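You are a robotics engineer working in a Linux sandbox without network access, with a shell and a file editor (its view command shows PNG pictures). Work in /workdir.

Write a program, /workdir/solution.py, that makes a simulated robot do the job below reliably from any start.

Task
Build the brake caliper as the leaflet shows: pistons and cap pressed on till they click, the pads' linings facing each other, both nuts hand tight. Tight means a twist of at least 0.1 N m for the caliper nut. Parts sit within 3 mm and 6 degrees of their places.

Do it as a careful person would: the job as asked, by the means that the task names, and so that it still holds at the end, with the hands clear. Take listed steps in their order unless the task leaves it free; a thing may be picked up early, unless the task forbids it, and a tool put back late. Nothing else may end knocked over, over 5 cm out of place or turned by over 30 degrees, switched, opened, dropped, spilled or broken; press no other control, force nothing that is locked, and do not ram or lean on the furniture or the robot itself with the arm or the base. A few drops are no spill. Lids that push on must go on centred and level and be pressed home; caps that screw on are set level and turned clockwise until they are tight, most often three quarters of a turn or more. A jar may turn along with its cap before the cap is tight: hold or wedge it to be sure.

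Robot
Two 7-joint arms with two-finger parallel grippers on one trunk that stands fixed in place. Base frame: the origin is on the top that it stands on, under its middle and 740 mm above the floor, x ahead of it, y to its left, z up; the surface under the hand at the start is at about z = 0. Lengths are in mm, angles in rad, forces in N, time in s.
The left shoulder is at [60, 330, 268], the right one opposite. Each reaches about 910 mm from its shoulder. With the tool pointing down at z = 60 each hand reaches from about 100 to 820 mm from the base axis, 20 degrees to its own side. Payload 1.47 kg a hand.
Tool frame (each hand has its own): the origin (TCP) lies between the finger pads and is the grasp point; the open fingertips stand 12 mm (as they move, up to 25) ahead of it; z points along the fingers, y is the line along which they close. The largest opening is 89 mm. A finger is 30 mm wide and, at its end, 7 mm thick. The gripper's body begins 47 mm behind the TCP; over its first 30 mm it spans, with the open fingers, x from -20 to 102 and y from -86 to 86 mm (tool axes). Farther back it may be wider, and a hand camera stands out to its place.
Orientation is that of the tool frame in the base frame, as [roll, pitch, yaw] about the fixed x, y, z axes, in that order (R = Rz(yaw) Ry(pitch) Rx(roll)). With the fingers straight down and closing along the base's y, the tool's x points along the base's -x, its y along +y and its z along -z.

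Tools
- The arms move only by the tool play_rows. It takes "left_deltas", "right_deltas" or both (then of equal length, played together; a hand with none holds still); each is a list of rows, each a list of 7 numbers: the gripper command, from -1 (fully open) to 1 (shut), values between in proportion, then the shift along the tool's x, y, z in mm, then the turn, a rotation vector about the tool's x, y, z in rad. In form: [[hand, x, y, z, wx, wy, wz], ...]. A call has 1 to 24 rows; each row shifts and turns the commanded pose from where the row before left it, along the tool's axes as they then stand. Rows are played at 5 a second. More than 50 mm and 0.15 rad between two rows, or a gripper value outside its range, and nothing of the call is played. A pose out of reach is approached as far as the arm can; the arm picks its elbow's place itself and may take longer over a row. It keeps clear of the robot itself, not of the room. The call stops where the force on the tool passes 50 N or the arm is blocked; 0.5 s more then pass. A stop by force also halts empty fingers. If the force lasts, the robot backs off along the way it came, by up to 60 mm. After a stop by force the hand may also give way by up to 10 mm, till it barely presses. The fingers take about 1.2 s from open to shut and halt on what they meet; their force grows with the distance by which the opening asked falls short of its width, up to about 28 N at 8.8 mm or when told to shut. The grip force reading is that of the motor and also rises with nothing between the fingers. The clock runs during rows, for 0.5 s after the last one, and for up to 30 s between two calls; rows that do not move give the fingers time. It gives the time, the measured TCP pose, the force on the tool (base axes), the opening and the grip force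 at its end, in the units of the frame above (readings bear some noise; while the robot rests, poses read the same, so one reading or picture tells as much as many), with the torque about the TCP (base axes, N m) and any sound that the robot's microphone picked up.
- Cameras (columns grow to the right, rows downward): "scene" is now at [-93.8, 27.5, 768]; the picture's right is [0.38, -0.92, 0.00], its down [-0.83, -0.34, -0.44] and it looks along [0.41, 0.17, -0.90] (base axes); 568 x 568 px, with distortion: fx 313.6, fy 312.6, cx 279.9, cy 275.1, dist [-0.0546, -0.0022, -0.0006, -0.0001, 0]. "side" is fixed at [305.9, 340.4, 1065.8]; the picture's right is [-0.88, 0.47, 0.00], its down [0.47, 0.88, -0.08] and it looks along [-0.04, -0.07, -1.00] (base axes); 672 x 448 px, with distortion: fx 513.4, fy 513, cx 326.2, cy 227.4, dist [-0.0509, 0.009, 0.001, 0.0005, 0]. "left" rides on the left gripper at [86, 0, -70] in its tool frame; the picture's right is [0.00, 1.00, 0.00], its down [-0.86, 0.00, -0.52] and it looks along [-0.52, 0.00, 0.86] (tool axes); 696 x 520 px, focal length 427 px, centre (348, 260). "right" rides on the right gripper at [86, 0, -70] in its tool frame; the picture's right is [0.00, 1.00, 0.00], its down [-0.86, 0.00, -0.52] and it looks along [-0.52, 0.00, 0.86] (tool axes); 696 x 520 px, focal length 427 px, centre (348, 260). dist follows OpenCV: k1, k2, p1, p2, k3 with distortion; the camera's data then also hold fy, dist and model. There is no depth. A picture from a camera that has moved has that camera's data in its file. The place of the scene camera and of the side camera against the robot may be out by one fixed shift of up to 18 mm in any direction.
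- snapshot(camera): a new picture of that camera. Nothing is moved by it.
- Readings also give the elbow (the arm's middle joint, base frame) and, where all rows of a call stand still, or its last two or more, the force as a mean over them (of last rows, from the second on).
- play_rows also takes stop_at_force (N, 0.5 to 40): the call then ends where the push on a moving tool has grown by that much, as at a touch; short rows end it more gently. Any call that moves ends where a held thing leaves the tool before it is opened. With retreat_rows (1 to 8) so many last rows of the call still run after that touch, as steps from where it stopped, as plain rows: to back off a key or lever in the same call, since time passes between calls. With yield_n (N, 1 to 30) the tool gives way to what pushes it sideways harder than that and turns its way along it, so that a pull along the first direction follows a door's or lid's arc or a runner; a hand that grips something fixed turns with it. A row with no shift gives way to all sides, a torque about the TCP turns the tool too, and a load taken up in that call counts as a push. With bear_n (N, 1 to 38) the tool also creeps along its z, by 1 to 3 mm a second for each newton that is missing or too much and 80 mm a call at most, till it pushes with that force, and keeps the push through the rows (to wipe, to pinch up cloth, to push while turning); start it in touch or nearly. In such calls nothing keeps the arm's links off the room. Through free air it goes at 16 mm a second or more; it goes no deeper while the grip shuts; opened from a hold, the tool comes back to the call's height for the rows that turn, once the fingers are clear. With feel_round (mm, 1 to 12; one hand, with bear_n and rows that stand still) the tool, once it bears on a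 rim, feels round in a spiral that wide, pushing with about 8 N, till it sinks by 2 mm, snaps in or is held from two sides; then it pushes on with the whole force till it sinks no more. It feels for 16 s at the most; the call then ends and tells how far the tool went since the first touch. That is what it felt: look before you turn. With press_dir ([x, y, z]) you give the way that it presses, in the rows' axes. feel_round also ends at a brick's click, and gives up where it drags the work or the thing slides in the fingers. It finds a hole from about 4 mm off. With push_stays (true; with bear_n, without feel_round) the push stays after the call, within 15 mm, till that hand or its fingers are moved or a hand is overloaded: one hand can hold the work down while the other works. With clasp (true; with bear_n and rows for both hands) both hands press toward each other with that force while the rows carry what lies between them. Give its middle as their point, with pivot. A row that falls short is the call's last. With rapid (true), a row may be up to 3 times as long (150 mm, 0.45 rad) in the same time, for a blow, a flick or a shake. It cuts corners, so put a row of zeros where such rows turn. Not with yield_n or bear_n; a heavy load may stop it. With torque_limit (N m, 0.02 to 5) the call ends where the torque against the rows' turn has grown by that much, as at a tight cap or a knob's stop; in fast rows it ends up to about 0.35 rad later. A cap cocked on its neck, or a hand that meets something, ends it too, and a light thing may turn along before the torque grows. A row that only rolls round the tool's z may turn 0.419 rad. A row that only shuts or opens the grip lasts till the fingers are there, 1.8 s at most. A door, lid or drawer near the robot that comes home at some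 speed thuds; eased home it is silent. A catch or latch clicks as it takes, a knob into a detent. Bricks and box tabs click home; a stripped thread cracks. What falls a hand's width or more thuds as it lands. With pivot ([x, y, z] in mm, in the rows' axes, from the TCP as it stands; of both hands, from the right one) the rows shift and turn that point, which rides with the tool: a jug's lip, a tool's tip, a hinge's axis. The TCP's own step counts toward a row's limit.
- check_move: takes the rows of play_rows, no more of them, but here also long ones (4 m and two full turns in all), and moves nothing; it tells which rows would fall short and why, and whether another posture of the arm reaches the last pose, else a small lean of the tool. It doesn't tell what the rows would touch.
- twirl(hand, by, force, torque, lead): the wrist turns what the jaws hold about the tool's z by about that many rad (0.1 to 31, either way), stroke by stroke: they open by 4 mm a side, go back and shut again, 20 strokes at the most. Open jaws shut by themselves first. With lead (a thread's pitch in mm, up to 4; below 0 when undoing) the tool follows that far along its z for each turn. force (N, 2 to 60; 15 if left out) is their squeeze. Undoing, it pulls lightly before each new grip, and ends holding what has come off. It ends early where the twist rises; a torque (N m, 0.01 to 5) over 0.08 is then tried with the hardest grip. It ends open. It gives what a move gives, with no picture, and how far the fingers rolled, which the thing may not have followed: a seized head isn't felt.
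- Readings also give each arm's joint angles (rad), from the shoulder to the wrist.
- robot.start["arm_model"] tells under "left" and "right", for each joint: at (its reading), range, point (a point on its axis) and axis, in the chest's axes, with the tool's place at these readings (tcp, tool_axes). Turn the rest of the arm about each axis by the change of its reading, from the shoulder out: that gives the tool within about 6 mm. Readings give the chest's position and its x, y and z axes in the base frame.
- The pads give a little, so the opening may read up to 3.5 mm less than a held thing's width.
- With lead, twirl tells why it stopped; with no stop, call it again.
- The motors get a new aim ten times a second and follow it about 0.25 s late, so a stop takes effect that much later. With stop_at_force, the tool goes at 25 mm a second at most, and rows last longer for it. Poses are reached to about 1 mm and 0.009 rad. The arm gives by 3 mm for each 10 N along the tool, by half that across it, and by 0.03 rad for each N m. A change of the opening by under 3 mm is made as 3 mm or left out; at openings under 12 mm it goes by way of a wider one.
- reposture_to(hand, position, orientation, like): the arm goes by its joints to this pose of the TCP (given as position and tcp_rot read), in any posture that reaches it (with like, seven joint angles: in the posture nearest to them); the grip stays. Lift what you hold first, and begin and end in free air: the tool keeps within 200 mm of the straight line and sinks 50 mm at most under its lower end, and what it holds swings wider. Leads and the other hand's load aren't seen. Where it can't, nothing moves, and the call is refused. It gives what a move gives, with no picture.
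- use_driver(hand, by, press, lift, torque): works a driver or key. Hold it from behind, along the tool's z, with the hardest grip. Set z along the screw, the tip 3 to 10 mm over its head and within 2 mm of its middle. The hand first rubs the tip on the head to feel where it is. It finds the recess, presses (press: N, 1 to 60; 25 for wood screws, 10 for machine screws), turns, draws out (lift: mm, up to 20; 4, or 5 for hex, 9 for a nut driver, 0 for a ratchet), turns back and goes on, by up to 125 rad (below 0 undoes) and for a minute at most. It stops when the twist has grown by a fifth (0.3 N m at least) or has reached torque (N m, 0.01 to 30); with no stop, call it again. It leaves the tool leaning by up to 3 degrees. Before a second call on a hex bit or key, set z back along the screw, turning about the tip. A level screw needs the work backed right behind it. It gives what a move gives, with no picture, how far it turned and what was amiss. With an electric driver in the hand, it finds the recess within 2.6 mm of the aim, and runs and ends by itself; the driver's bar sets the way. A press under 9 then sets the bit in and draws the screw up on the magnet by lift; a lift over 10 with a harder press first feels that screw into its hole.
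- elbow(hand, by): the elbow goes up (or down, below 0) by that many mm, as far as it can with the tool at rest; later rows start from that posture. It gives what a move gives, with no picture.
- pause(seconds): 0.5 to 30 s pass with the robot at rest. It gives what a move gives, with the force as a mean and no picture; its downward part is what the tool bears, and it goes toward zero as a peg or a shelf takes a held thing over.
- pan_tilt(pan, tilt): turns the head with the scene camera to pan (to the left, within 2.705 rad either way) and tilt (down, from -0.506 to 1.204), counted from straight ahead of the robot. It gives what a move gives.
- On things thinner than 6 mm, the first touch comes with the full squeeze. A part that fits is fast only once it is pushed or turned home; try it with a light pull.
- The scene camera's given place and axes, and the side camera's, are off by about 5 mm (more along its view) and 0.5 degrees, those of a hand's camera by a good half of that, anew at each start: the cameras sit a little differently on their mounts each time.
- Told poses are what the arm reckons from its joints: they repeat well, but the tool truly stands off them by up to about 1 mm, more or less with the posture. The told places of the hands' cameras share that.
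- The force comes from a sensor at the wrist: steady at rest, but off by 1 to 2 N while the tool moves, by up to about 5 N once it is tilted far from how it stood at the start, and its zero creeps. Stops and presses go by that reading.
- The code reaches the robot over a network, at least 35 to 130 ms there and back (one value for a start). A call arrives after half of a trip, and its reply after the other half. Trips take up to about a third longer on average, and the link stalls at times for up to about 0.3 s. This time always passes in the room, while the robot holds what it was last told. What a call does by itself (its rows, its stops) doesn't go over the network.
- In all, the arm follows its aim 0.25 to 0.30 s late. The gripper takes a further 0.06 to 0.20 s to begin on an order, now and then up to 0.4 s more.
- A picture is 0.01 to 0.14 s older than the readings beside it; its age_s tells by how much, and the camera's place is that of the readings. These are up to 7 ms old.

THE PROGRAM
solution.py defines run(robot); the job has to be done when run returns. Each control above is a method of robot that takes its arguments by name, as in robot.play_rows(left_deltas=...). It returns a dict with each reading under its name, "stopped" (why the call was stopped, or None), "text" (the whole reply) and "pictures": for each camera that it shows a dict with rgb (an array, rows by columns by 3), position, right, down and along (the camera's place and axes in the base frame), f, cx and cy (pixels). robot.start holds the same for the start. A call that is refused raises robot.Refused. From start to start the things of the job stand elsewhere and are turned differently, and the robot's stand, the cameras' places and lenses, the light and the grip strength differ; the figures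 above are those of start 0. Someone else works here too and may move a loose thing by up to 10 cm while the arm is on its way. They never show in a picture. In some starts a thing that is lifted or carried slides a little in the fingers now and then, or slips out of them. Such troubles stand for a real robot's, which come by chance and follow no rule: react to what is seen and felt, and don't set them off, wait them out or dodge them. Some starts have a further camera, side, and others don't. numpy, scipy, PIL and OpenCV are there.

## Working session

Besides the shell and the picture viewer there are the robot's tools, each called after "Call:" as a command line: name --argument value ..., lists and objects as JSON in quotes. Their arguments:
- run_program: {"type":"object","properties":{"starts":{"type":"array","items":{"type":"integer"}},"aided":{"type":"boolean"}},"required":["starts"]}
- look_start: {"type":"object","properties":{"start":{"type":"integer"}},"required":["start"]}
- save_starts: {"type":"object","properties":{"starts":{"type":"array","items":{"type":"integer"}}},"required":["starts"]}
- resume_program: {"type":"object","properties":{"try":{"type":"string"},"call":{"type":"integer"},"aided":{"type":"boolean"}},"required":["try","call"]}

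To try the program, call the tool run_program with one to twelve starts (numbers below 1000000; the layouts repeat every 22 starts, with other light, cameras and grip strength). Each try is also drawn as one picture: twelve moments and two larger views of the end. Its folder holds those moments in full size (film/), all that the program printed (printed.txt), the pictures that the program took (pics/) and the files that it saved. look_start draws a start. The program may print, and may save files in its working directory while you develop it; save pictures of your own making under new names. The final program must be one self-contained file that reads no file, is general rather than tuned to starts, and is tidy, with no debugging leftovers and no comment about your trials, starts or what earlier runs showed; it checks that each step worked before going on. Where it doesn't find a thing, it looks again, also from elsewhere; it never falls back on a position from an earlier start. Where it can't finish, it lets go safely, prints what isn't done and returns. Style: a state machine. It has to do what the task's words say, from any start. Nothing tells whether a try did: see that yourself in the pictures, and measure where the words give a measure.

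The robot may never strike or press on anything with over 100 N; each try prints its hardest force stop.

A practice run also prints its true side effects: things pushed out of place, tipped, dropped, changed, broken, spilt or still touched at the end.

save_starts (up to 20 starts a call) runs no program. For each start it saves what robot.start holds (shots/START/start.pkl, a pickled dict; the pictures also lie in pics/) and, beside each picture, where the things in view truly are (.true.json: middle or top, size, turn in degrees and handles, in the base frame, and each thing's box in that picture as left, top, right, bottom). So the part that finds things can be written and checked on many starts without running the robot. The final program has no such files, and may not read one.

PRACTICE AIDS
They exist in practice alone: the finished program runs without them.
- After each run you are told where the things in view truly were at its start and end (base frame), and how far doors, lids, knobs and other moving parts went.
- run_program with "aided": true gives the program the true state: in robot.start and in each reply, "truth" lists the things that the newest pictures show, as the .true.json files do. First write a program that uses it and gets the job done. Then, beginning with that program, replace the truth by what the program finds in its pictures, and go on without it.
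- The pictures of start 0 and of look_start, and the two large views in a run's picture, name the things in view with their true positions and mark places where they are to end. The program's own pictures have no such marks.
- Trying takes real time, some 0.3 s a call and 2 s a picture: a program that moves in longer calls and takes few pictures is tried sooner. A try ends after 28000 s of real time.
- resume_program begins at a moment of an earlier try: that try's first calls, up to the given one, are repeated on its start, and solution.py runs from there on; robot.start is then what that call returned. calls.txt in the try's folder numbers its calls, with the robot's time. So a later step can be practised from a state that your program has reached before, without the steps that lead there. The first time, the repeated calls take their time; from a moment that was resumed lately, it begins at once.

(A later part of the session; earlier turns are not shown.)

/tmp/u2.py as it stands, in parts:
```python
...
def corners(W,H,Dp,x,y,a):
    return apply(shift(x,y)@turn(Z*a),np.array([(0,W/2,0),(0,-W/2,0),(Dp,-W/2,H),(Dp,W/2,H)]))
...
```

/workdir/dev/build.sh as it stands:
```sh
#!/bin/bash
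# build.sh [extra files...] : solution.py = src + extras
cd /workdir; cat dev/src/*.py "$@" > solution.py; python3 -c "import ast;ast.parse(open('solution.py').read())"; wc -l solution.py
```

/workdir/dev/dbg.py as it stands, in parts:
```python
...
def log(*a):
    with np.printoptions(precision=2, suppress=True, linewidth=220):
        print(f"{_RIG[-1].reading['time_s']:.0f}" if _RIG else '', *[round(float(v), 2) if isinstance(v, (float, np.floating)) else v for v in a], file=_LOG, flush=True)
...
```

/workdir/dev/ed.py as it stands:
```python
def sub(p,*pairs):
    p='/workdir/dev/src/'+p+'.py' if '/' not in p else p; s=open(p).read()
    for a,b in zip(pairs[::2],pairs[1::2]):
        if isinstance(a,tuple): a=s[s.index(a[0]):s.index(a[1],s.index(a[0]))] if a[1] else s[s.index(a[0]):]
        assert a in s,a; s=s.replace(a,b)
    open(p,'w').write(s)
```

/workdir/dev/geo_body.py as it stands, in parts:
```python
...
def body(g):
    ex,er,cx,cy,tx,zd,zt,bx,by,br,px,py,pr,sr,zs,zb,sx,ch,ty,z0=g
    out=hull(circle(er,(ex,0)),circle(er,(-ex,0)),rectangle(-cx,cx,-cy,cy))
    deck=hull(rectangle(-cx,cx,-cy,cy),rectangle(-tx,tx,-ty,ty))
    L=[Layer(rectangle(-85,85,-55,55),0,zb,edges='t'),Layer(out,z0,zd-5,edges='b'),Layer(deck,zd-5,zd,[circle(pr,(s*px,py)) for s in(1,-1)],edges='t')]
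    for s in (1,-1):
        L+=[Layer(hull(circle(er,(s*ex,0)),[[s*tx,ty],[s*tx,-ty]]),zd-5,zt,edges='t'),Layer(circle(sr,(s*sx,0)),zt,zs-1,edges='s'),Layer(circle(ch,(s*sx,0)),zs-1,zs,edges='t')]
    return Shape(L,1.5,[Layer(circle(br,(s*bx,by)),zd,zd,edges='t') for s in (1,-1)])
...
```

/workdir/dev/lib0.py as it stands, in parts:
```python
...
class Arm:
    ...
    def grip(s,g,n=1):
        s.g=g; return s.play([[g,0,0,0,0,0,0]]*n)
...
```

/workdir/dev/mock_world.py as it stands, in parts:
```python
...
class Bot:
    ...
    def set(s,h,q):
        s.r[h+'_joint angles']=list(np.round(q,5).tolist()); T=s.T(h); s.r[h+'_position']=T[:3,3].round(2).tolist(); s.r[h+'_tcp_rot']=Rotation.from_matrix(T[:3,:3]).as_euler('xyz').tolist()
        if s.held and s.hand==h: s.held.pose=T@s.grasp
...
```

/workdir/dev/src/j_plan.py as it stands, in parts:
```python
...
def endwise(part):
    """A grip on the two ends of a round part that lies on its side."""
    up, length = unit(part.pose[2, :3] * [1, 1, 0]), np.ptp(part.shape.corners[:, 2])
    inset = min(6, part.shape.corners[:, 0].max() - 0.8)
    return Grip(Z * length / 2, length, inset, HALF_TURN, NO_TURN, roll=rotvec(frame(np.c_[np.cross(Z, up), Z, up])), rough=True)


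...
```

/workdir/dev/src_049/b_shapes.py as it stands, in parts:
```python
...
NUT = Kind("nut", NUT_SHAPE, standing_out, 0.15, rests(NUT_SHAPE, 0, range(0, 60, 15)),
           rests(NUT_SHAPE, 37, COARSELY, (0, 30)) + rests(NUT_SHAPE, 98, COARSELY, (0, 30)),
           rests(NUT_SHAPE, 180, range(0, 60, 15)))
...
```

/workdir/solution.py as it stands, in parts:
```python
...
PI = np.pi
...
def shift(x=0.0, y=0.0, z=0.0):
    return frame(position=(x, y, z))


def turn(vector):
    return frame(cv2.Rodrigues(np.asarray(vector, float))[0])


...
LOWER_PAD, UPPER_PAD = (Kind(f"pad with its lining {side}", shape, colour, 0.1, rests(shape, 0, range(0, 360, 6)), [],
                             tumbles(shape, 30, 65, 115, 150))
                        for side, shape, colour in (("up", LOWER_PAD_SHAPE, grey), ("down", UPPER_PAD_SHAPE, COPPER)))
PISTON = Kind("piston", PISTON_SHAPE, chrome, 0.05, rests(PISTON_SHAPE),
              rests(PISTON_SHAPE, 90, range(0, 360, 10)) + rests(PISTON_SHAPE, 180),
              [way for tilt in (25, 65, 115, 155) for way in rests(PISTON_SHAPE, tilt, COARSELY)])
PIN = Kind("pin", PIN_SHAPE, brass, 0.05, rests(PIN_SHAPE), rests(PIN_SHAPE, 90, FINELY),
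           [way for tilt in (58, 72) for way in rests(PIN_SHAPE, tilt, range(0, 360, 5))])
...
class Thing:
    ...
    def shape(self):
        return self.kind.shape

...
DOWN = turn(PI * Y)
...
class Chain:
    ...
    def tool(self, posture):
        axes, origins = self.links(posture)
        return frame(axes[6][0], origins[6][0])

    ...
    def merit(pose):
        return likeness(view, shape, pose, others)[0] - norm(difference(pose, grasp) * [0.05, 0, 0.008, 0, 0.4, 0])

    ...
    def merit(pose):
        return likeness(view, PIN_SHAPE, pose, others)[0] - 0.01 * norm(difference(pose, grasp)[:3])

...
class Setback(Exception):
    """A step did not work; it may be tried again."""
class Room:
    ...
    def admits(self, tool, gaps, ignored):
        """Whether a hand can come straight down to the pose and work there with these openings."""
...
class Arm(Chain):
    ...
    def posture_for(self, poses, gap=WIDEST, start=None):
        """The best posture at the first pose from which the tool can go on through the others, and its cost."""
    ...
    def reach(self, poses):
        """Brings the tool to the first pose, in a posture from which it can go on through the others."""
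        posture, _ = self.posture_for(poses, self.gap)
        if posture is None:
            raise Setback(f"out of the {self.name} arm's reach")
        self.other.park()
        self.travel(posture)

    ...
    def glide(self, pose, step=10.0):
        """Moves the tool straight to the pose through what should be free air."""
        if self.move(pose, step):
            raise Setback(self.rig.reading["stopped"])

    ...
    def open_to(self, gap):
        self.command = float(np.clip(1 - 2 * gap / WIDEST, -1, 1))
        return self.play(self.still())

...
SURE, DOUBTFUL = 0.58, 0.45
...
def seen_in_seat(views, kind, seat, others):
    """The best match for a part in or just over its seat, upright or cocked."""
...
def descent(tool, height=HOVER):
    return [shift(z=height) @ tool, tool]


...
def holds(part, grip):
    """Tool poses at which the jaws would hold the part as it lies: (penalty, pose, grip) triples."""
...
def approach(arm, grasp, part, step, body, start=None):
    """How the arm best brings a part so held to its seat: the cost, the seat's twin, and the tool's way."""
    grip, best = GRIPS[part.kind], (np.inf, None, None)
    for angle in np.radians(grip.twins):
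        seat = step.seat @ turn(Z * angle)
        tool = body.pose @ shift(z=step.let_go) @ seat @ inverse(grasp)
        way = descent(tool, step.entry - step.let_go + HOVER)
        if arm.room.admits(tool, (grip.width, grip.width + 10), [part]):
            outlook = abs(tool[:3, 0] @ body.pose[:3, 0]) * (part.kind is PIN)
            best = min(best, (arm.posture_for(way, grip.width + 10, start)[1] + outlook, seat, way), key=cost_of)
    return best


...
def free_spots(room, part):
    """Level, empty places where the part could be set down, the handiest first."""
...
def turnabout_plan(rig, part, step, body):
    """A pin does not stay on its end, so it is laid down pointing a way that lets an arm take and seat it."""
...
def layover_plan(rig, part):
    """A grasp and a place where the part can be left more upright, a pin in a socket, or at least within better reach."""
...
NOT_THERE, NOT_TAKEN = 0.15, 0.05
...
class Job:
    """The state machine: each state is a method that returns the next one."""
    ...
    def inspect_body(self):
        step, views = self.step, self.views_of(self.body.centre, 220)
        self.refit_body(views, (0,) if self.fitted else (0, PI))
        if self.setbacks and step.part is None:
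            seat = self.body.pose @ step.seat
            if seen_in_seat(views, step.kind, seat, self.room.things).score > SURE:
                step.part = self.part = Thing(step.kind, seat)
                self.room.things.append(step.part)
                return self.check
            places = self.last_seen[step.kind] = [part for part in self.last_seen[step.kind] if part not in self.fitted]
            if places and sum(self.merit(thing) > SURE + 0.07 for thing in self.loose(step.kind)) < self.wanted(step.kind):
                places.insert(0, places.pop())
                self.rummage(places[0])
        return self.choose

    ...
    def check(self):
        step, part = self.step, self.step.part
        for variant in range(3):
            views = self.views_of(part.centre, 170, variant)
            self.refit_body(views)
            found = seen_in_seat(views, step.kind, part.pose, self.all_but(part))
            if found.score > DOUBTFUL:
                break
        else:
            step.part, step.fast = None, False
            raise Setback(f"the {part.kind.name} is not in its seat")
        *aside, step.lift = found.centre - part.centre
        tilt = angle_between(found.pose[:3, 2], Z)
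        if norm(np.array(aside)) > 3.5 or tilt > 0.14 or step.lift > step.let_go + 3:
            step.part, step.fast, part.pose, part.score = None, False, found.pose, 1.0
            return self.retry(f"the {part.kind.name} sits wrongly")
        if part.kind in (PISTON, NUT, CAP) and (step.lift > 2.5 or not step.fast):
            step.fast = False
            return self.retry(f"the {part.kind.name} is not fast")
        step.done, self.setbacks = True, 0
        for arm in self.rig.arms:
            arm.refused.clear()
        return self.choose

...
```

View /workdir/v/453a.png

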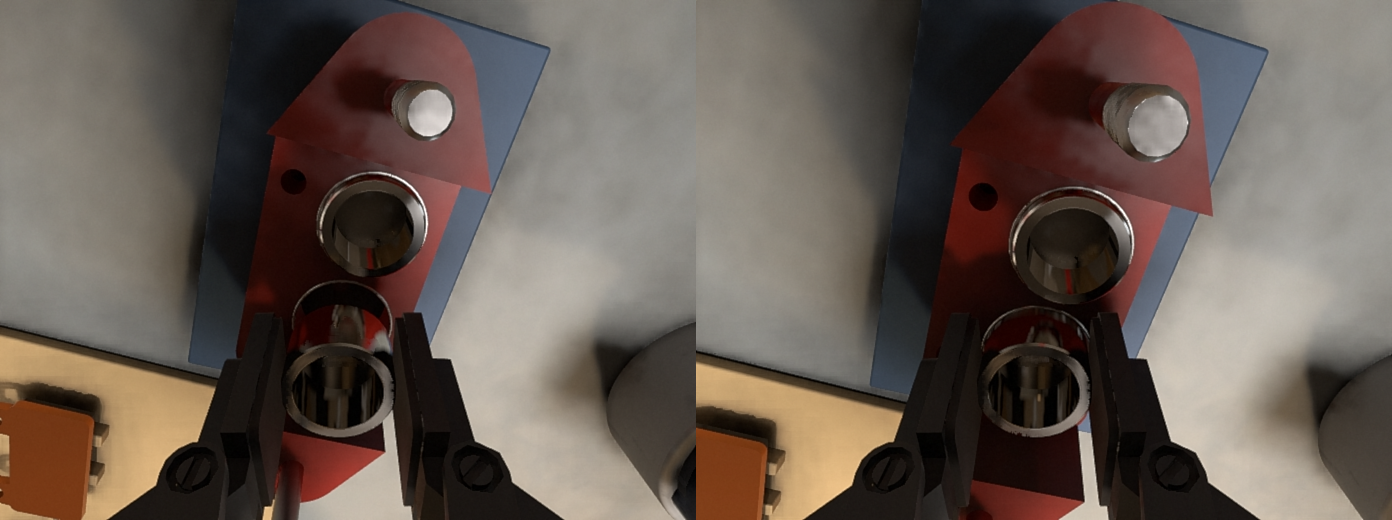

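```bash
cd /workdir; sed -n 1,75p runs/052_start452/log.txt | cut -c1-170; grep -n "def seen_in_seat" -A32 dev/src/h_find.py; grep -n "def rated" -B2 -A22 dev/src/*.py | cut -d- -f2- | cut -c1-170
```

```text
v0 v1 v2 v3 63 == survey piston cpu21 eaflet[489, -11, 131]0.00 cloth[502, -376, 55]0.00 r body[192, -88, 60]0.93  board[225, 135, 11]0.78  board[234, -312, 9]0.65 piston
v4 v5 91    body [-0.37  0.21 -0.12 -0.02  0.12  0.03] z -0.15 0.88 0.68
v6 v7 125    pinned piston [ 0.45 -0.23  0.16] tilt 2.19 0.88
125    pinned piston [-0.11 -0.51  0.14] tilt 2.01 0.88
125    pinned piston [ 0.24 -0.16  0.19] tilt 2.53 0.89
125    pinned piston [ 0.19 -0.13  0.15] tilt 2.32 0.88
125    pinned piston [ 0.69 -0.66  1.56] tilt 3.5 0.77
125    pinned piston [-0.01  0.01  0.17] tilt 0.39 0.89
125    pinned piston [-0.02 -0.01  0.14] tilt 0.29 0.89
125    pinned piston [-0.03 -0.41  1.12] tilt 0.63 0.73
125 == inspect piston cpu4 [174.87 210.09  20.21] tilt 0.0 score 0.89
v8 140 == pick piston cpu2 right [-0.    0.   34.85] lean 0.12 gap 31.6 27.5 q6 0.85 
140    NOT LEVEL 0.09
142 DROP piston 0 3 [174.6 209.7  94.5]
147 == recover piston cpu0
v9 v10 v11 v12 188 == survey piston cpu22 eaflet[486, -11, 131]0.00 cloth[502, -374, 55]0.00 r body[192, -88, 60]0.58  board[225, 136, 11]0.71  board[234, -313, 9]0.69 pi
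v13 v14 216    body [-0.13 -0.06 -0.07  0.07  0.01  0.04] z -0.13 0.88 0.68
216    pinned piston [-0.34 -0.5  -1.82] tilt 6.37 0.65
216    pinned piston [ 0.33 -7.86 -9.88] tilt 24.85 0.73
v15 v16 231    body [ 0.07  0.19 -0.41 -0.03  0.12  0.02] z -0.53 0.87 
231    pinned piston [ 0.63 -0.41 -1.87] tilt 6.96 0.63
231    pinned piston [  8.16  -0.07 -10.68] tilt 7.4 0.67
v17 v18 245    body [-0.08 -0.37  0.45 -0.2  -0.11  0.1 ] z -0.09 0.87 
245    pinned piston [ 0.57 -0.54  0.16] tilt 5.78 0.68
245    pinned piston [-7.11  2.41 -9.35] tilt 17.15 0.69
245 == check piston cpu7
245    TRUE body [191.0, -88.0] -89.0
v19 253    body [-0.09 -0.33  0.33 -0.17 -0.07  0.1 ] z 0.24 0.73 
260 == press piston cpu1 False
v20 v21 271    body [-0.01  0.62 -0.75  0.23  0.1  -0.09] z -0.51 0.88 
271    pinned piston [ 0.52 -0.42  0.09] tilt 4.07 0.67
271    pinned piston [ -7.77   1.7  -11.58] tilt 8.12 0.68
v22 v23 300    body [-0.65 -0.55  0.34 -0.06  0.11 -0.16] z -0.17 0.83 
300    pinned piston [-0.17  0.82 -0.65] tilt 2.55 0.45
300    pinned piston [  5.93  -5.16 -10.35] tilt 22.02 0.54
v24 v25 333    body [ 0.71  0.69 -0.46  0.21  0.01  0.06] z -0.63 0.86 
333    pinned piston [ 0.93 -0.21 -2.03] tilt 7.37 0.65
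333    pinned piston [  5.89   1.01 -10.88] tilt 14.14 0.7
333 !! check Setback('the piston is not in its seat')
333 == recover piston cpu0
v26 v27 v28 v29 395 == survey piston cpu24 eaflet[489, -11, 131]0.00 cloth[501, -374, 55]0.00 r body[192, -88, 60]0.58  board[225, 136, 11]0.79  board[234, -312, 9]0.65 p
v30 v31 430    body [ 0.03 -0.1   0.11 -0.01 -0.01  0.  ] z 0.08 0.9 0.7
430    pinned piston [-0.43 -0.34 -1.84] tilt 6.14 0.66
430    pinned piston [ -6.18  -5.94 -11.24] tilt 22.53 0.65
v32 v33 460    pinned piston [0.49 1.77 2.08] tilt 5.76 0.85
460    pinned piston [ -1.4   -9.17 -11.93] tilt 6.07 0.86
460    pinned piston [ 1.19 -0.42  2.06] tilt 5.82 0.85
460    pinned piston [ -6.71  -4.44 -11.92] tilt 6.09 0.85
460    pinned piston [0.37 2.19 2.83] tilt 2.11 0.64
460    pinned piston [0.34 2.21 2.81] tilt 2.31 0.64
460    pinned piston [-0.24  0.02 -0.59] tilt 0.98 0.58
460    pinned piston [1.49 0.12 2.18] tilt 1.42 0.84
460    pinned piston [1.47 0.08 2.17] tilt 1.7 0.84
460    pinned piston [2.67 0.17 3.32] tilt 2.93 0.74
460    pinned piston [ 0.56 -2.27 -3.63] tilt 7.09 0.69
460    pinned piston [-0.12 -1.67 -2.89] tilt 4.21 0.64
460    pinned piston [-0.62  0.36 -0.84] tilt 4.28 0.67
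460    pinned piston [-1.93  0.36 -3.35] tilt 11.32 0.84
460    pinned piston [-0.46  0.07 -0.8 ] tilt 2.55 0.68
460    pinned piston [-1.    0.18 -1.64] tilt 3.81 0.66
460 == inspect piston cpu5 [176.15 205.27  22.06] tilt 8.93 score 0.86
v34 479 == pick piston cpu2 right [ 5.17  0.   34.85] lean 9.12 gap 31.6 28.0 q6 1.15 
479    NOT LEVEL 0.1
487    grasp [-0.    0.09  0.24 -0.47 -0.03  0.05] 0.88 
v35 487    body [-0.39  0.52 -0.2   0.01 -0.07 -0.02] z -0.12 0.71 
490    grasp [ 0.    0.04 -0.   -0.1  -0.02 -0.01] 0.83 
v36 490    body [-0.14  0.36 -0.27  0.12  0.04 -0.04] z -0.4 0.64 
512    grasp [-0.23 -0.01 -0.16  0.37 -0.87  0.02] 0.71 
v37 513    release [ -0.44  -0.3   10.87  -0.    -1.3  105.1 ] F [ 0.1  0.7 -0.9]
516 == insert piston cpu3 q6 0.9
v38 521    body [-0.28 -0.47  0.33 -0.1   0.04  0.15] z -0.07 0.73 
532 == press piston cpu1 True
v39 v40 548    body [-0.2  -0.65 -0.13 -0.12  0.14 -0.13] z -0.2 0.82 
548    pinned piston [-0.06  0.43  0.58] tilt 0.66 0.87
548 == check piston cpu3
172:def seen_in_seat(views, kind, seat, others):
173-    """The best match for a part in or just over its seat, upright or cocked."""
174-    def match(poses):
175-        found = pinned_down(views, kind, poses, others)
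176-        if kind is PISTON:
177-            # The rim of an empty bore looks like a piston's, but it has no mouth.
178-            found.score = min(found.score, max(likeness(view, PISTON_MOUTH, found.pose, others)[0] for view in views))
179-        return found
180-
181-    upright = match(itertools.product(views, (seat, shift(z=8) @ seat)))
182-    if upright.score > SURE:
183-        return upright
184-    centre, most = kind.shape.centre, min(0.4, 8 / kind.shape.radius)
185-    tilts = np.vstack([circle(most * ring / 3, corners=6 * ring) for ring in (1, 2, 3)])
186-    poses = [seat @ shift(*centre + 12 * Z) @ turn([*tilt, 0]) @ shift(*-centre) for tilt in tilts]
187-    cocked = match((view, pose) for view in views for _, pose in search(view, kind.shape, poses, 10, others)[:4])
188-    return cocked if cocked.score > SURE + 0.07 else upright
189-
190-
191-def pins_in_sockets(views, board):
192-    """Pins that may stand in the board's sockets. They hardly show against it, so they get the benefit of the doubt."""
193-    poses = [board.pose @ shift(*socket, BOARD_TOP) for socket in SOCKETS]
194-    return [Thing(PIN, pose, 0.22 + max(rated([view], PIN, pose, [board]).score for view in views)) for pose in poses]
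195-
196-
197-def leaflet_in(views, pose, spans, step):
198-    """The leaflet's pose within `spans` (x, y, turn) of a rough one: it is brighter inside its rim than outside."""
199-    middle = LEAFLET_SHAPE.points.mean(0)
200-    rims = middle + (LEAFLET_SHAPE.points - middle) * (1 + np.array([-step, step])[:, None, None] / 150)
201-
202-    def contrast(view, option):
203-        pixels = view.project(apply(option, rims))
204-        inside, outside = np.log(sample(view.smooth, pixels).min(-1) + 10)
42-
43-
dev/src/h_find.py:44:def rated(views, kind, pose, others=()):
45-    """The thing at that pose, with a score for how much the views look like it."""
46-    thing = Thing(kind, pose)
47-    scores, shares = np.array([likeness(view, kind.shape, pose, others) for view in views]).T
48-    if shares.max() > 0:
49-        scores *= [0.4 + 0.6 * colour_share(view, thing, others) if share else 0 for view, share in zip(views, shares)]
50-        if kind is PISTON and abs(pose[2, 2]) < 0.5:
51-            # A lying piston mirrors the table, so its outline is faint; the streaks along its side make up for that.
52-            scores += [0.35 * (likeness(view, PISTON_STREAKS, pose, others)[0] - 0.3) for view in views]
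53-        thing.score = float(np.average(scores, weights=shares) * np.sqrt(shares.max()))
54-    return thing
55-
56-
57-def is_free(things, view, kind, point):
58-    """Whether a thing of the kind could lie at the point and be seen there."""
59-    if norm(MOUNTS - point[:2]).min() < 70:
60-        return False
61-    sight = point + unit(view.eye - point) * np.r_[0, Shape.RAY_STEPS][:, None]
62-    for thing in things:
63-        if thing.kind is PAD_BOARD and kind is not PARTS_BOARD:
64-            taken = norm(apply(inverse(thing.pose), point)[:2] - SOCKETS).min() < 13
65-        else:
66-            taken = thing.kind is not PARTS_BOARD and min(thing.distance(sight).min(), norm(thing.centre - point) - 10) < 3
```

```bash
cd /workdir/dev; grep -n "^SURE\|SURE, \|DOUBTFUL =" src/*.py; python3 - <<'E'
from ed import sub
sub('j_plan', '''    inset = min(6, part.shape.corners[:, 0].max() - 0.8)''', '''    inset = min(6, part.shape.corners[:, 0].max() - 2.3)''',
'''            outlook = abs(tool[:3, 0] @ body.pose[:3, 0]) * (part.kind is PIN)
            best = min(best, (arm.posture_for(way, grip.width + 10, start)[1] + outlook, seat, way), key=cost_of)''',
'''            # A pin is best seen from the body's side; round a piston the jaws have most room across the body.
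            askew = np.abs(body.pose[:3, 0] @ tool[:3, :2]) @ (part.kind is PIN, 4 * (part.kind is PISTON))
            best = min(best, (arm.posture_for(way, grip.width + 10, start)[1] + askew, seat, way), key=cost_of)''')
sub('k_job', '''            seat = self.body.pose @ step.seat
            if seen_in_seat(views, step.kind, seat, self.room.things).score > SURE:
                step.part = self.part = Thing(step.kind, seat)
                self.room.things.append(step.part)
''', '''            seat = self.body.pose @ step.seat
            seated = Thing(step.kind, seat, seen_in_seat(views, step.kind, seat, self.room.things).score)
            if self.merit(seated) > SURE:
                step.part = self.part = seated
                self.room.things.append(seated)
''', '''            step.part, step.fast = None, False
            raise Setback(f"the {part.kind.name} is not in its seat")''', '''            step.part, step.fast = None, False
            self.duds.append(replace(part, score=NOT_THERE))
            raise Setback(f"the {part.kind.name} is not in its seat")''')
E
cat > exp_stress6.py <<'E'


# ---- practice: forced drops, endwise grips
_rng = []
_insert = Job.insert
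_DROPPED = set()
def _forced(job):
    arm, step, part = job.plan.arm, job.step, job.part
    if not _rng:
        _rng.append(np.random.default_rng(int(abs(job.rig.robot.start['pictures']['left']['f']) * 1000)))
    rng = _rng[0]; first = id(step) not in _DROPPED; _DROPPED.add(id(step))
    if not first:
        return _insert(job)
    best = (np.inf, None)
    for spot in free_spots(job.room, replace(part, kind=LOWER_PAD))[:4] or free_spots(job.room, part)[:4]:
        for b in np.arange(8) * PI / 4:
            for s in (1, -1):
                pose = shift(*spot) @ shift(z=40) @ turn(Z * b) @ DOWN @ turn(Y * s * .9) @ shift(z=-25)
                q, c = arm.posture_for(descent(pose, 70), arm.gap)
                if c < best[0] and job.room.admits(pose, (arm.gap, arm.gap + 12), [part]): best = (c, pose)
    if best[1] is None: return _insert(job)
    arm.reach(descent(best[1], 70)); arm.glide(best[1])
    arm.load = None; log('DROP', part.kind.name, arm.pose[:3, 3]); arm.open_to(arm.gap + 12); part.pose = arm.pose @ arm.grasp
    raise Setback(f"FORCED")
Job.insert = _forced
_steps = leaflet_steps
def leaflet_steps(): return _steps()[1:3]
_plan_for, _all_holds, _ONLY = plan_for, all_holds, set()
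def plan_for(rig, part, step, body):
    global all_holds
    if abs(part.pose[2, 2]) < .2 and id(step) not in _ONLY:
        _ONLY.add(id(step)); all_holds = lambda p: list(holds(p, endwise(p)))
        try:
            for rig.room.hover in HOVERS:
                plan = turnabout_plan(rig, part, step, body) or layover_plan(rig, part)
                log('ENDWISE', bool(plan))
                if plan: return plan
        finally: all_holds = _all_holds
    return _plan_for(rig, part, step, body)
E
./build.sh; awk 'length>130' ../solution.py; timeout 500 python3 mock.py 3 2>&1 | tail -5; ./build.sh /workdir/dev/dbg.py /workdir/dev/exp_stress6.py
```

```text
src/h_find.py:6:SURE, DOUBTFUL = 0.58, 0.45
2189 solution.py
3 80s calls 447 L20 R0 R10 R10 R0 R0 R7 R0 L0 R30 | The caliper is built. x1
2305 solution.py
```

Call:
run_program --starts '[452,453,456,459]' --aided true

```text
start 452: the program ran to its end; ended at 524 s after 301 calls; force stops 0; side effects: none; picture: runs/053_start452/film.png
truly, at the start (base frame, mm): caliper body middle [191.0, -88.0, 60.0], turned -89.0 degrees; brake pad middle [271.0, 190.0, 23.0], turned -90.0 degrees; brake pad middle [271.0, 80.0, 23.0], turned 90.0 degrees; outer caliper half middle [289.0, -364.0, 34.0], turned 83.0 degrees; brake piston middle [175.0, 210.0, 20.0], turned -90.0 degrees; caliper nut middle [156.0, -221.0, 15.0], turned -51.0 degrees; brake piston middle [175.0, 147.0, 20.0], turned -90.0 degrees; caliper nut middle [133.0, -254.0, 8.0], turned 0.0 degrees; bleed nipple cap middle [212.0, -369.0, 16.0], turned 87.0 degrees; brake caliper leaflet middle [486.0, -12.0, 133.0], turned -87.0 degrees; orange t-shirt middle [467.0, -348.0, 44.0], its own corners (two of the hem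, then the upper outer ends) [[373.0, -356.0, 4.0], [477.0, -329.0, 2.0], [386.0, -477.0, 12.0], [398.0, -288.0, 1.0]], the middle of its top edge [577.0, -380.0, 5.0], 12% lying open; caliper parts board middle [233.0, -312.0, 9.0], turned -95.0 degrees; brake pad board middle [225.0, 135.0, 12.0], turned -90.0 degrees
truly, at the end (base frame, mm): caliper body middle [191.0, -88.0, 60.0], turned -89.0 degrees; pad pin middle [213.0, -113.0, 61.0], turned -101.0 degrees; brake pad middle [271.0, 190.0, 23.0], turned -90.0 degrees; pad pin middle [298.0, 320.0, 4.0], turned 94.0 degrees; brake pad middle [271.0, 80.0, 23.0], turned 90.0 degrees; outer caliper half middle [289.0, -364.0, 34.0], turned 83.0 degrees; brake piston middle [317.0, -114.0, 11.0], turned -102.0 degrees; caliper nut middle [156.0, -221.0, 15.0], turned -51.0 degrees; brake piston middle [185.0, -69.0, 49.0], turned 15.0 degrees; caliper nut middle [133.0, -254.0, 8.0], turned 0.0 degrees; bleed nipple cap middle [212.0, -369.0, 16.0], turned 87.0 degrees; orange t-shirt middle [467.0, -348.0, 44.0], its own corners (two of the hem, then the upper outer ends) [[373.0, -356.0, 4.0], [477.0, -329.0, 2.0], [386.0, -477.0, 12.0], [398.0, -288.0, 1.0]], the middle of its top edge [577.0, -380.0, 5.0], 12% lying open; caliper parts board middle [233.0, -312.0, 9.0], turned -95.0 degrees
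Setback: FORCED
Setback: FORCED
The caliper is built.

start 453: the program ran to its end; ended at 508 s after 301 calls; force stops 0; side effects: none; picture: runs/053_start453/film.png
truly, at the start (base frame, mm): caliper body middle [213.0, -36.0, 60.0], turned -87.0 degrees; pad pin middle [230.0, 136.0, 32.0], turned -90.0 degrees; brake pad middle [326.0, 237.0, 23.0], turned -90.0 degrees; pad pin middle [230.0, 96.0, 32.0], turned -90.0 degrees; brake pad middle [326.0, 127.0, 23.0], turned 90.0 degrees; outer caliper half middle [286.0, -331.0, 33.0], turned 178.0 degrees; brake piston middle [229.0, 256.0, 20.0], turned -90.0 degrees; caliper nut middle [252.0, -213.0, 15.0], turned 127.0 degrees; brake piston middle [264.0, 206.0, 20.0], turned 78.0 degrees; caliper nut middle [259.0, -285.0, 15.0], turned 115.0 degrees; bleed nipple cap middle [204.0, -270.0, 16.0], turned -122.0 degrees; brake caliper leaflet middle [556.0, 43.0, 133.0], turned -92.0 degrees; brake pad board middle [279.0, 182.0, 12.0], turned -90.0 degrees; orange t-shirt middle [517.0, -297.0, 44.0], its own corners (two of the hem, then the upper outer ends) [[423.0, -306.0, 4.0], [527.0, -278.0, 2.0], [436.0, -426.0, 12.0], [448.0, -238.0, 1.0]], the middle of its top edge [627.0, -330.0, 5.0], 12% lying open
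truly, at the end (base frame, mm): caliper body middle [213.0, -36.0, 60.0], turned -87.0 degrees; pad pin middle [378.0, 370.0, 4.0], turned 3.0 degrees; brake pad middle [326.0, 237.0, 23.0], turned -90.0 degrees; pad pin middle [234.0, -62.0, 61.0], turned -110.0 degrees; brake pad middle [326.0, 127.0, 23.0], turned 90.0 degrees; outer caliper half middle [286.0, -331.0, 33.0], turned 178.0 degrees; brake piston middle [335.0, -80.0, 11.0], turned -145.0 degrees; caliper nut middle [252.0, -213.0, 15.0], turned 127.0 degrees; brake piston middle [206.0, -18.0, 49.0], turned 70.0 degrees; caliper nut middle [259.0, -285.0, 15.0], turned 115.0 degrees; bleed nipple cap middle [204.0, -270.0, 16.0], turned -122.0 degrees; orange t-shirt middle [517.0, -297.0, 44.0], its own corners (two of the hem, then the upper outer ends) [[423.0, -306.0, 4.0], [527.0, -278.0, 2.0], [436.0, -426.0, 12.0], [448.0, -238.0, 1.0]], the middle of its top edge [627.0, -330.0, 5.0], 12% lying open; caliper parts board middle [271.0, -278.0, 9.0], turned -87.0 degrees
Setback: FORCED
Setback: FORCED
The caliper is built.

start 456: the program ran to its end; ended at 537 s after 293 calls; force stops 0; side effects: none; picture: runs/053_start456/film.png
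truly, at the start (base frame, mm): caliper body middle [232.0, 203.0, 60.0], turned -48.0 degrees; pad pin middle [175.0, 390.0, 32.0], turned -90.0 degrees; brake pad middle [271.0, 490.0, 23.0], turned -90.0 degrees; brake pad middle [271.0, 380.0, 23.0], turned 90.0 degrees; outer caliper half middle [225.0, 47.0, 32.0], turned 172.0 degrees; brake piston middle [175.0, 510.0, 20.0], turned -90.0 degrees; caliper nut middle [332.0, 6.0, 8.0], turned 80.0 degrees; brake piston middle [175.0, 447.0, 20.0], turned -90.0 degrees; caliper nut middle [143.0, -95.0, 15.0], turned -40.0 degrees; bleed nipple cap middle [201.0, -63.0, 16.0], turned 111.0 degrees; orange t-shirt middle [467.0, -48.0, 44.0], its own corners (two of the hem, then the upper outer ends) [[373.0, -56.0, 4.0], [477.0, -29.0, 2.0], [386.0, -177.0, 12.0], [398.0, 12.0, 1.0]], the middle of its top edge [577.0, -80.0, 5.0], 12% lying open; caliper parts board middle [225.0, -15.0, 9.0], turned -90.0 degrees; brake caliper leaflet middle [463.0, 349.0, 133.0], turned -88.0 degrees
truly, at the end (base frame, mm): caliper body middle [232.0, 203.0, 60.0], turned -48.0 degrees; pad pin middle [276.0, -173.0, 4.0], turned -137.0 degrees; brake pad middle [271.0, 490.0, 23.0], turned -90.0 degrees; pad pin middle [265.0, 198.0, 61.0], turned 167.0 degrees; brake pad middle [271.0, 380.0, 23.0], turned 90.0 degrees; outer caliper half middle [225.0, 47.0, 32.0], turned 172.0 degrees; brake piston middle [215.0, 213.0, 49.0], turned 149.0 degrees; caliper nut middle [332.0, 6.0, 8.0], turned 80.0 degrees; brake piston middle [212.0, -191.0, 11.0], turned -76.0 degrees; caliper nut middle [143.0, -95.0, 15.0], turned -40.0 degrees; bleed nipple cap middle [201.0, -63.0, 16.0], turned 111.0 degrees; orange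 t-shirt middle [467.0, -48.0, 44.0], its own corners (two of the hem, then the upper outer ends) [[373.0, -56.0, 4.0], [477.0, -29.0, 2.0], [386.0, -177.0, 12.0], [398.0, 12.0, 1.0]], the middle of its top edge [577.0, -80.0, 5.0], 12% lying open
Setback: FORCED
Setback: FORCED
The caliper is built.

start 459: the program ran to its end; ended at 464 s after 264 calls; force stops 0; side effects: none; picture: runs/053_start459/film.png
truly, at the start (base frame, mm): caliper body middle [268.0, 41.0, 60.0], turned 37.0 degrees; pad pin middle [227.0, 250.0, 32.0], turned -89.0 degrees; brake pad middle [322.0, 352.0, 23.0], turned -89.0 degrees; pad pin middle [228.0, 211.0, 32.0], turned -89.0 degrees; brake pad middle [324.0, 242.0, 23.0], turned 91.0 degrees; outer caliper half middle [341.0, -285.0, 28.0], turned -112.0 degrees; brake piston middle [225.0, 370.0, 20.0], turned -89.0 degrees; caliper nut middle [241.0, -205.0, 15.0], turned -44.0 degrees; brake piston middle [266.0, 202.0, 20.0], turned -92.0 degrees; caliper nut middle [210.0, -144.0, 15.0], turned -98.0 degrees; bleed nipple cap middle [219.0, -264.0, 16.0], turned -2.0 degrees; brake caliper leaflet middle [522.0, 191.0, 133.0], turned -94.0 degrees; brake pad board middle [277.0, 296.0, 12.0], turned -89.0 degrees; orange t-shirt middle [517.0, -198.0, 44.0], its own corners (two of the hem, then the upper outer ends) [[423.0, -206.0, 4.0], [527.0, -179.0, 2.0], [436.0, -327.0, 12.0], [448.0, -138.0, 1.0]], the middle of its top edge [627.0, -230.0, 5.0], 12% lying open; caliper parts board middle [288.0, -186.0, 9.0], turned -95.0 degrees
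truly, at the end (base frame, mm): caliper body middle [268.0, 41.0, 60.0], turned 37.0 degrees; pad pin middle [277.0, 73.0, 61.0], turned -53.0 degrees; brake pad middle [322.0, 352.0, 23.0], turned -89.0 degrees; pad pin middle [223.0, 477.0, 25.0], turned -95.0 degrees; brake pad middle [324.0, 242.0, 23.0], turned 91.0 degrees; outer caliper half middle [341.0, -285.0, 28.0], turned -112.0 degrees; brake piston middle [218.0, 470.0, 11.0], turned 1.0 degrees; caliper nut middle [241.0, -205.0, 15.0], turned -44.0 degrees; brake piston middle [257.0, 25.0, 49.0], turned -70.0 degrees; caliper nut middle [210.0, -144.0, 15.0], turned -98.0 degrees; bleed nipple cap middle [219.0, -264.0, 16.0], turned -2.0 degrees; orange t-shirt middle [517.0, -198.0, 44.0], its own corners (two of the hem, then the upper outer ends) [[423.0, -206.0, 4.0], [527.0, -179.0, 2.0], [436.0, -327.0, 12.0], [448.0, -138.0, 1.0]], the middle of its top edge [627.0, -230.0, 5.0], 12% lying open; caliper parts board middle [288.0, -186.0, 9.0], turned -95.0 degrees
Setback: FORCED
Setback: FORCED
The caliper is built.
```

```bash
cd /workdir/dev; sed -i 's/turn(Y \* s \* .9)/turn(Y * s * (1.3 if part.kind is PISTON else .9))/; s/shift(z=40) @ turn(Z \* b)/shift(z=48) @ turn(Z * b)/' exp_stress6.py; cat >> exp_stress6.py <<'E'
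Job.wanted = lambda s, k: 2 - sum(p.kind is k for p in s.fitted) if k in (PISTON, PIN, NUT) else 1
Job.urgency = lambda s, p: s.merit(p) + (p.score > SURE) * (.5 - .4 * abs(p.pose[2, 2]))
E
./build.sh /workdir/dev/dbg.py /workdir/dev/exp_stress6.py; grep -h "release" ../runs/053_start*/log.txt
```

```text
2307 solution.py
283    release [ 0.37 -0.08 10.96 -0.09 -0.03 14.96] F [ 0.3  0.2 -0.9]
492    release [  0.35   0.09   0.34  -0.11   0.08 -15.22] F [0.5 0.1 0.4]
272    release [   0.24   -0.19   10.32   -0.21    0.05 -105.02] F [ 0.1  0.2 -0.4]
478    release [  0.02  -0.26  -0.17  -0.1    0.31 -14.9 ] F [-0.3 -0.3  0.1]
266    release [  0.17   0.17  11.35   0.87   0.34 104.78] F [-0.2  0.1 -0.8]
512    release [   0.5    -0.61    0.07   -0.04   -0.02 -149.99] F [-0.9 -0.2  0.2]
244    release [ -0.04   0.08  11.11   0.17  -0.06 -15.1 ] F [-0.1  0.1 -0.8]
434    release [  0.81  -0.18   0.33   0.1   -0.13 -89.86] F [-0.3  0.3  0.1]
```

Call:
run_program --starts '[452,453,456]' --aided true

```text
start 452: the program ran to its end; ended at 580 s after 315 calls; force stops 0; side effects: none; picture: runs/054_start452/film.png
truly, at the start (base frame, mm): caliper body middle [191.0, -88.0, 60.0], turned -89.0 degrees; brake pad middle [271.0, 190.0, 23.0], turned -90.0 degrees; brake pad middle [271.0, 80.0, 23.0], turned 90.0 degrees; outer caliper half middle [289.0, -364.0, 34.0], turned 83.0 degrees; brake piston middle [175.0, 210.0, 20.0], turned -90.0 degrees; caliper nut middle [156.0, -221.0, 15.0], turned -51.0 degrees; brake piston middle [175.0, 147.0, 20.0], turned -90.0 degrees; caliper nut middle [133.0, -254.0, 8.0], turned 0.0 degrees; bleed nipple cap middle [212.0, -369.0, 16.0], turned 87.0 degrees; brake caliper leaflet middle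 [486.0, -12.0, 133.0], turned -87.0 degrees; orange t-shirt middle [467.0, -348.0, 44.0], its own corners (two of the hem, then the upper outer ends) [[373.0, -356.0, 4.0], [477.0, -329.0, 2.0], [386.0, -477.0, 12.0], [398.0, -288.0, 1.0]], the middle of its top edge [577.0, -380.0, 5.0], 12% lying open; caliper parts board middle [233.0, -312.0, 9.0], turned -95.0 degrees; brake pad board middle [225.0, 135.0, 12.0], turned -90.0 degrees
truly, at the end (base frame, mm): caliper body middle [191.0, -88.0, 60.0], turned -89.0 degrees; pad pin middle [339.0, 297.0, 4.0], turned -3.0 degrees; brake pad middle [271.0, 190.0, 23.0], turned -90.0 degrees; pad pin middle [213.0, -113.0, 61.0], turned -102.0 degrees; brake pad middle [271.0, 80.0, 23.0], turned 90.0 degrees; outer caliper half middle [289.0, -364.0, 34.0], turned 83.0 degrees; brake piston middle [320.0, -130.0, 11.0], turned -111.0 degrees; caliper nut middle [156.0, -221.0, 15.0], turned -51.0 degrees; brake piston middle [185.0, -69.0, 49.0], turned -130.0 degrees; caliper nut middle [133.0, -254.0, 8.0], turned 0.0 degrees; bleed nipple cap middle [212.0, -369.0, 16.0], turned 87.0 degrees; orange t-shirt middle [467.0, -348.0, 44.0], its own corners (two of the hem, then the upper outer ends) [[373.0, -356.0, 4.0], [477.0, -329.0, 2.0], [386.0, -477.0, 12.0], [398.0, -288.0, 1.0]], the middle of its top edge [577.0, -380.0, 5.0], 12% lying open; caliper parts board middle [233.0, -312.0, 9.0], turned -95.0 degrees
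Setback: FORCED
Setback: FORCED
The caliper is built.

start 453: the program ran to its end; ended at 572 s after 304 calls; force stops 0; side effects: none; picture: runs/054_start453/film.png
truly, at the start (base frame, mm): caliper body middle [213.0, -36.0, 60.0], turned -87.0 degrees; pad pin middle [230.0, 136.0, 32.0], turned -90.0 degrees; brake pad middle [326.0, 237.0, 23.0], turned -90.0 degrees; pad pin middle [230.0, 96.0, 32.0], turned -90.0 degrees; brake pad middle [326.0, 127.0, 23.0], turned 90.0 degrees; outer caliper half middle [286.0, -331.0, 33.0], turned 178.0 degrees; brake piston middle [229.0, 256.0, 20.0], turned -90.0 degrees; caliper nut middle [252.0, -213.0, 15.0], turned 127.0 degrees; brake piston middle [264.0, 206.0, 20.0], turned 78.0 degrees; caliper nut middle [259.0, -285.0, 15.0], turned 115.0 degrees; bleed nipple cap middle [204.0, -270.0, 16.0], turned -122.0 degrees; brake caliper leaflet middle [556.0, 43.0, 133.0], turned -92.0 degrees; brake pad board middle [279.0, 182.0, 12.0], turned -90.0 degrees; orange t-shirt middle [517.0, -297.0, 44.0], its own corners (two of the hem, then the upper outer ends) [[423.0, -306.0, 4.0], [527.0, -278.0, 2.0], [436.0, -426.0, 12.0], [448.0, -238.0, 1.0]], the middle of its top edge [627.0, -330.0, 5.0], 12% lying open
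truly, at the end (base frame, mm): caliper body middle [213.0, -36.0, 60.0], turned -87.0 degrees; pad pin middle [378.0, 339.0, 4.0], turned -6.0 degrees; brake pad middle [325.0, 237.0, 23.0], turned -90.0 degrees; pad pin middle [235.0, -61.0, 61.0], turned 155.0 degrees; brake pad middle [326.0, 127.0, 23.0], turned 90.0 degrees; outer caliper half middle [286.0, -331.0, 33.0], turned 178.0 degrees; brake piston middle [329.0, -69.0, 11.0], turned 82.0 degrees; caliper nut middle [252.0, -213.0, 15.0], turned 127.0 degrees; brake piston middle [206.0, -18.0, 49.0], turned 75.0 degrees; caliper nut middle [259.0, -285.0, 15.0], turned 115.0 degrees; bleed nipple cap middle [204.0, -270.0, 16.0], turned -122.0 degrees; orange t-shirt middle [517.0, -297.0, 44.0], its own corners (two of the hem, then the upper outer ends) [[423.0, -306.0, 4.0], [527.0, -278.0, 2.0], [436.0, -426.0, 12.0], [448.0, -238.0, 1.0]], the middle of its top edge [627.0, -330.0, 5.0], 12% lying open; caliper parts board middle [271.0, -278.0, 9.0], turned -87.0 degrees
Setback: the piston slipped out of the fingers
Setback: FORCED
The caliper is built.

start 456: the program ran to its end; ended at 695 s after 344 calls; force stops 0; side effects: none; picture: runs/054_start456/film.png
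truly, at the start (base frame, mm): caliper body middle [232.0, 203.0, 60.0], turned -48.0 degrees; pad pin middle [175.0, 390.0, 32.0], turned -90.0 degrees; brake pad middle [271.0, 490.0, 23.0], turned -90.0 degrees; brake pad middle [271.0, 380.0, 23.0], turned 90.0 degrees; outer caliper half middle [225.0, 47.0, 32.0], turned 172.0 degrees; brake piston middle [175.0, 510.0, 20.0], turned -90.0 degrees; caliper nut middle [332.0, 6.0, 8.0], turned 80.0 degrees; brake piston middle [175.0, 447.0, 20.0], turned -90.0 degrees; caliper nut middle [143.0, -95.0, 15.0], turned -40.0 degrees; bleed nipple cap middle [201.0, -63.0, 16.0], turned 111.0 degrees; orange t-shirt middle [467.0, -48.0, 44.0], its own corners (two of the hem, then the upper outer ends) [[373.0, -56.0, 4.0], [477.0, -29.0, 2.0], [386.0, -177.0, 12.0], [398.0, 12.0, 1.0]], the middle of its top edge [577.0, -80.0, 5.0], 12% lying open; caliper parts board middle [225.0, -15.0, 9.0], turned -90.0 degrees; brake caliper leaflet middle [463.0, 349.0, 133.0], turned -88.0 degrees
truly, at the end (base frame, mm): caliper body middle [232.0, 203.0, 60.0], turned -48.0 degrees; pad pin middle [265.0, 197.0, 61.0], turned 117.0 degrees; brake pad middle [271.0, 490.0, 23.0], turned -90.0 degrees; brake pad middle [271.0, 380.0, 23.0], turned 90.0 degrees; outer caliper half middle [225.0, 47.0, 32.0], turned 172.0 degrees; brake piston middle [215.0, 213.0, 49.0], turned 149.0 degrees; caliper nut middle [332.0, 6.0, 8.0], turned 80.0 degrees; brake piston middle [273.0, -277.0, 16.0], turned -9.0 degrees; caliper nut middle [143.0, -95.0, 15.0], turned -40.0 degrees; bleed nipple cap middle [201.0, -63.0, 16.0], turned 111.0 degrees; orange t-shirt middle [467.0, -48.0, 44.0], its own corners (two of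 the hem, then the upper outer ends) [[373.0, -56.0, 4.0], [477.0, -29.0, 2.0], [386.0, -177.0, 12.0], [398.0, 12.0, 1.0]], the middle of its top edge [577.0, -80.0, 5.0], 12% lying open
Setback: FORCED
Setback: FORCED
The caliper is built.
```

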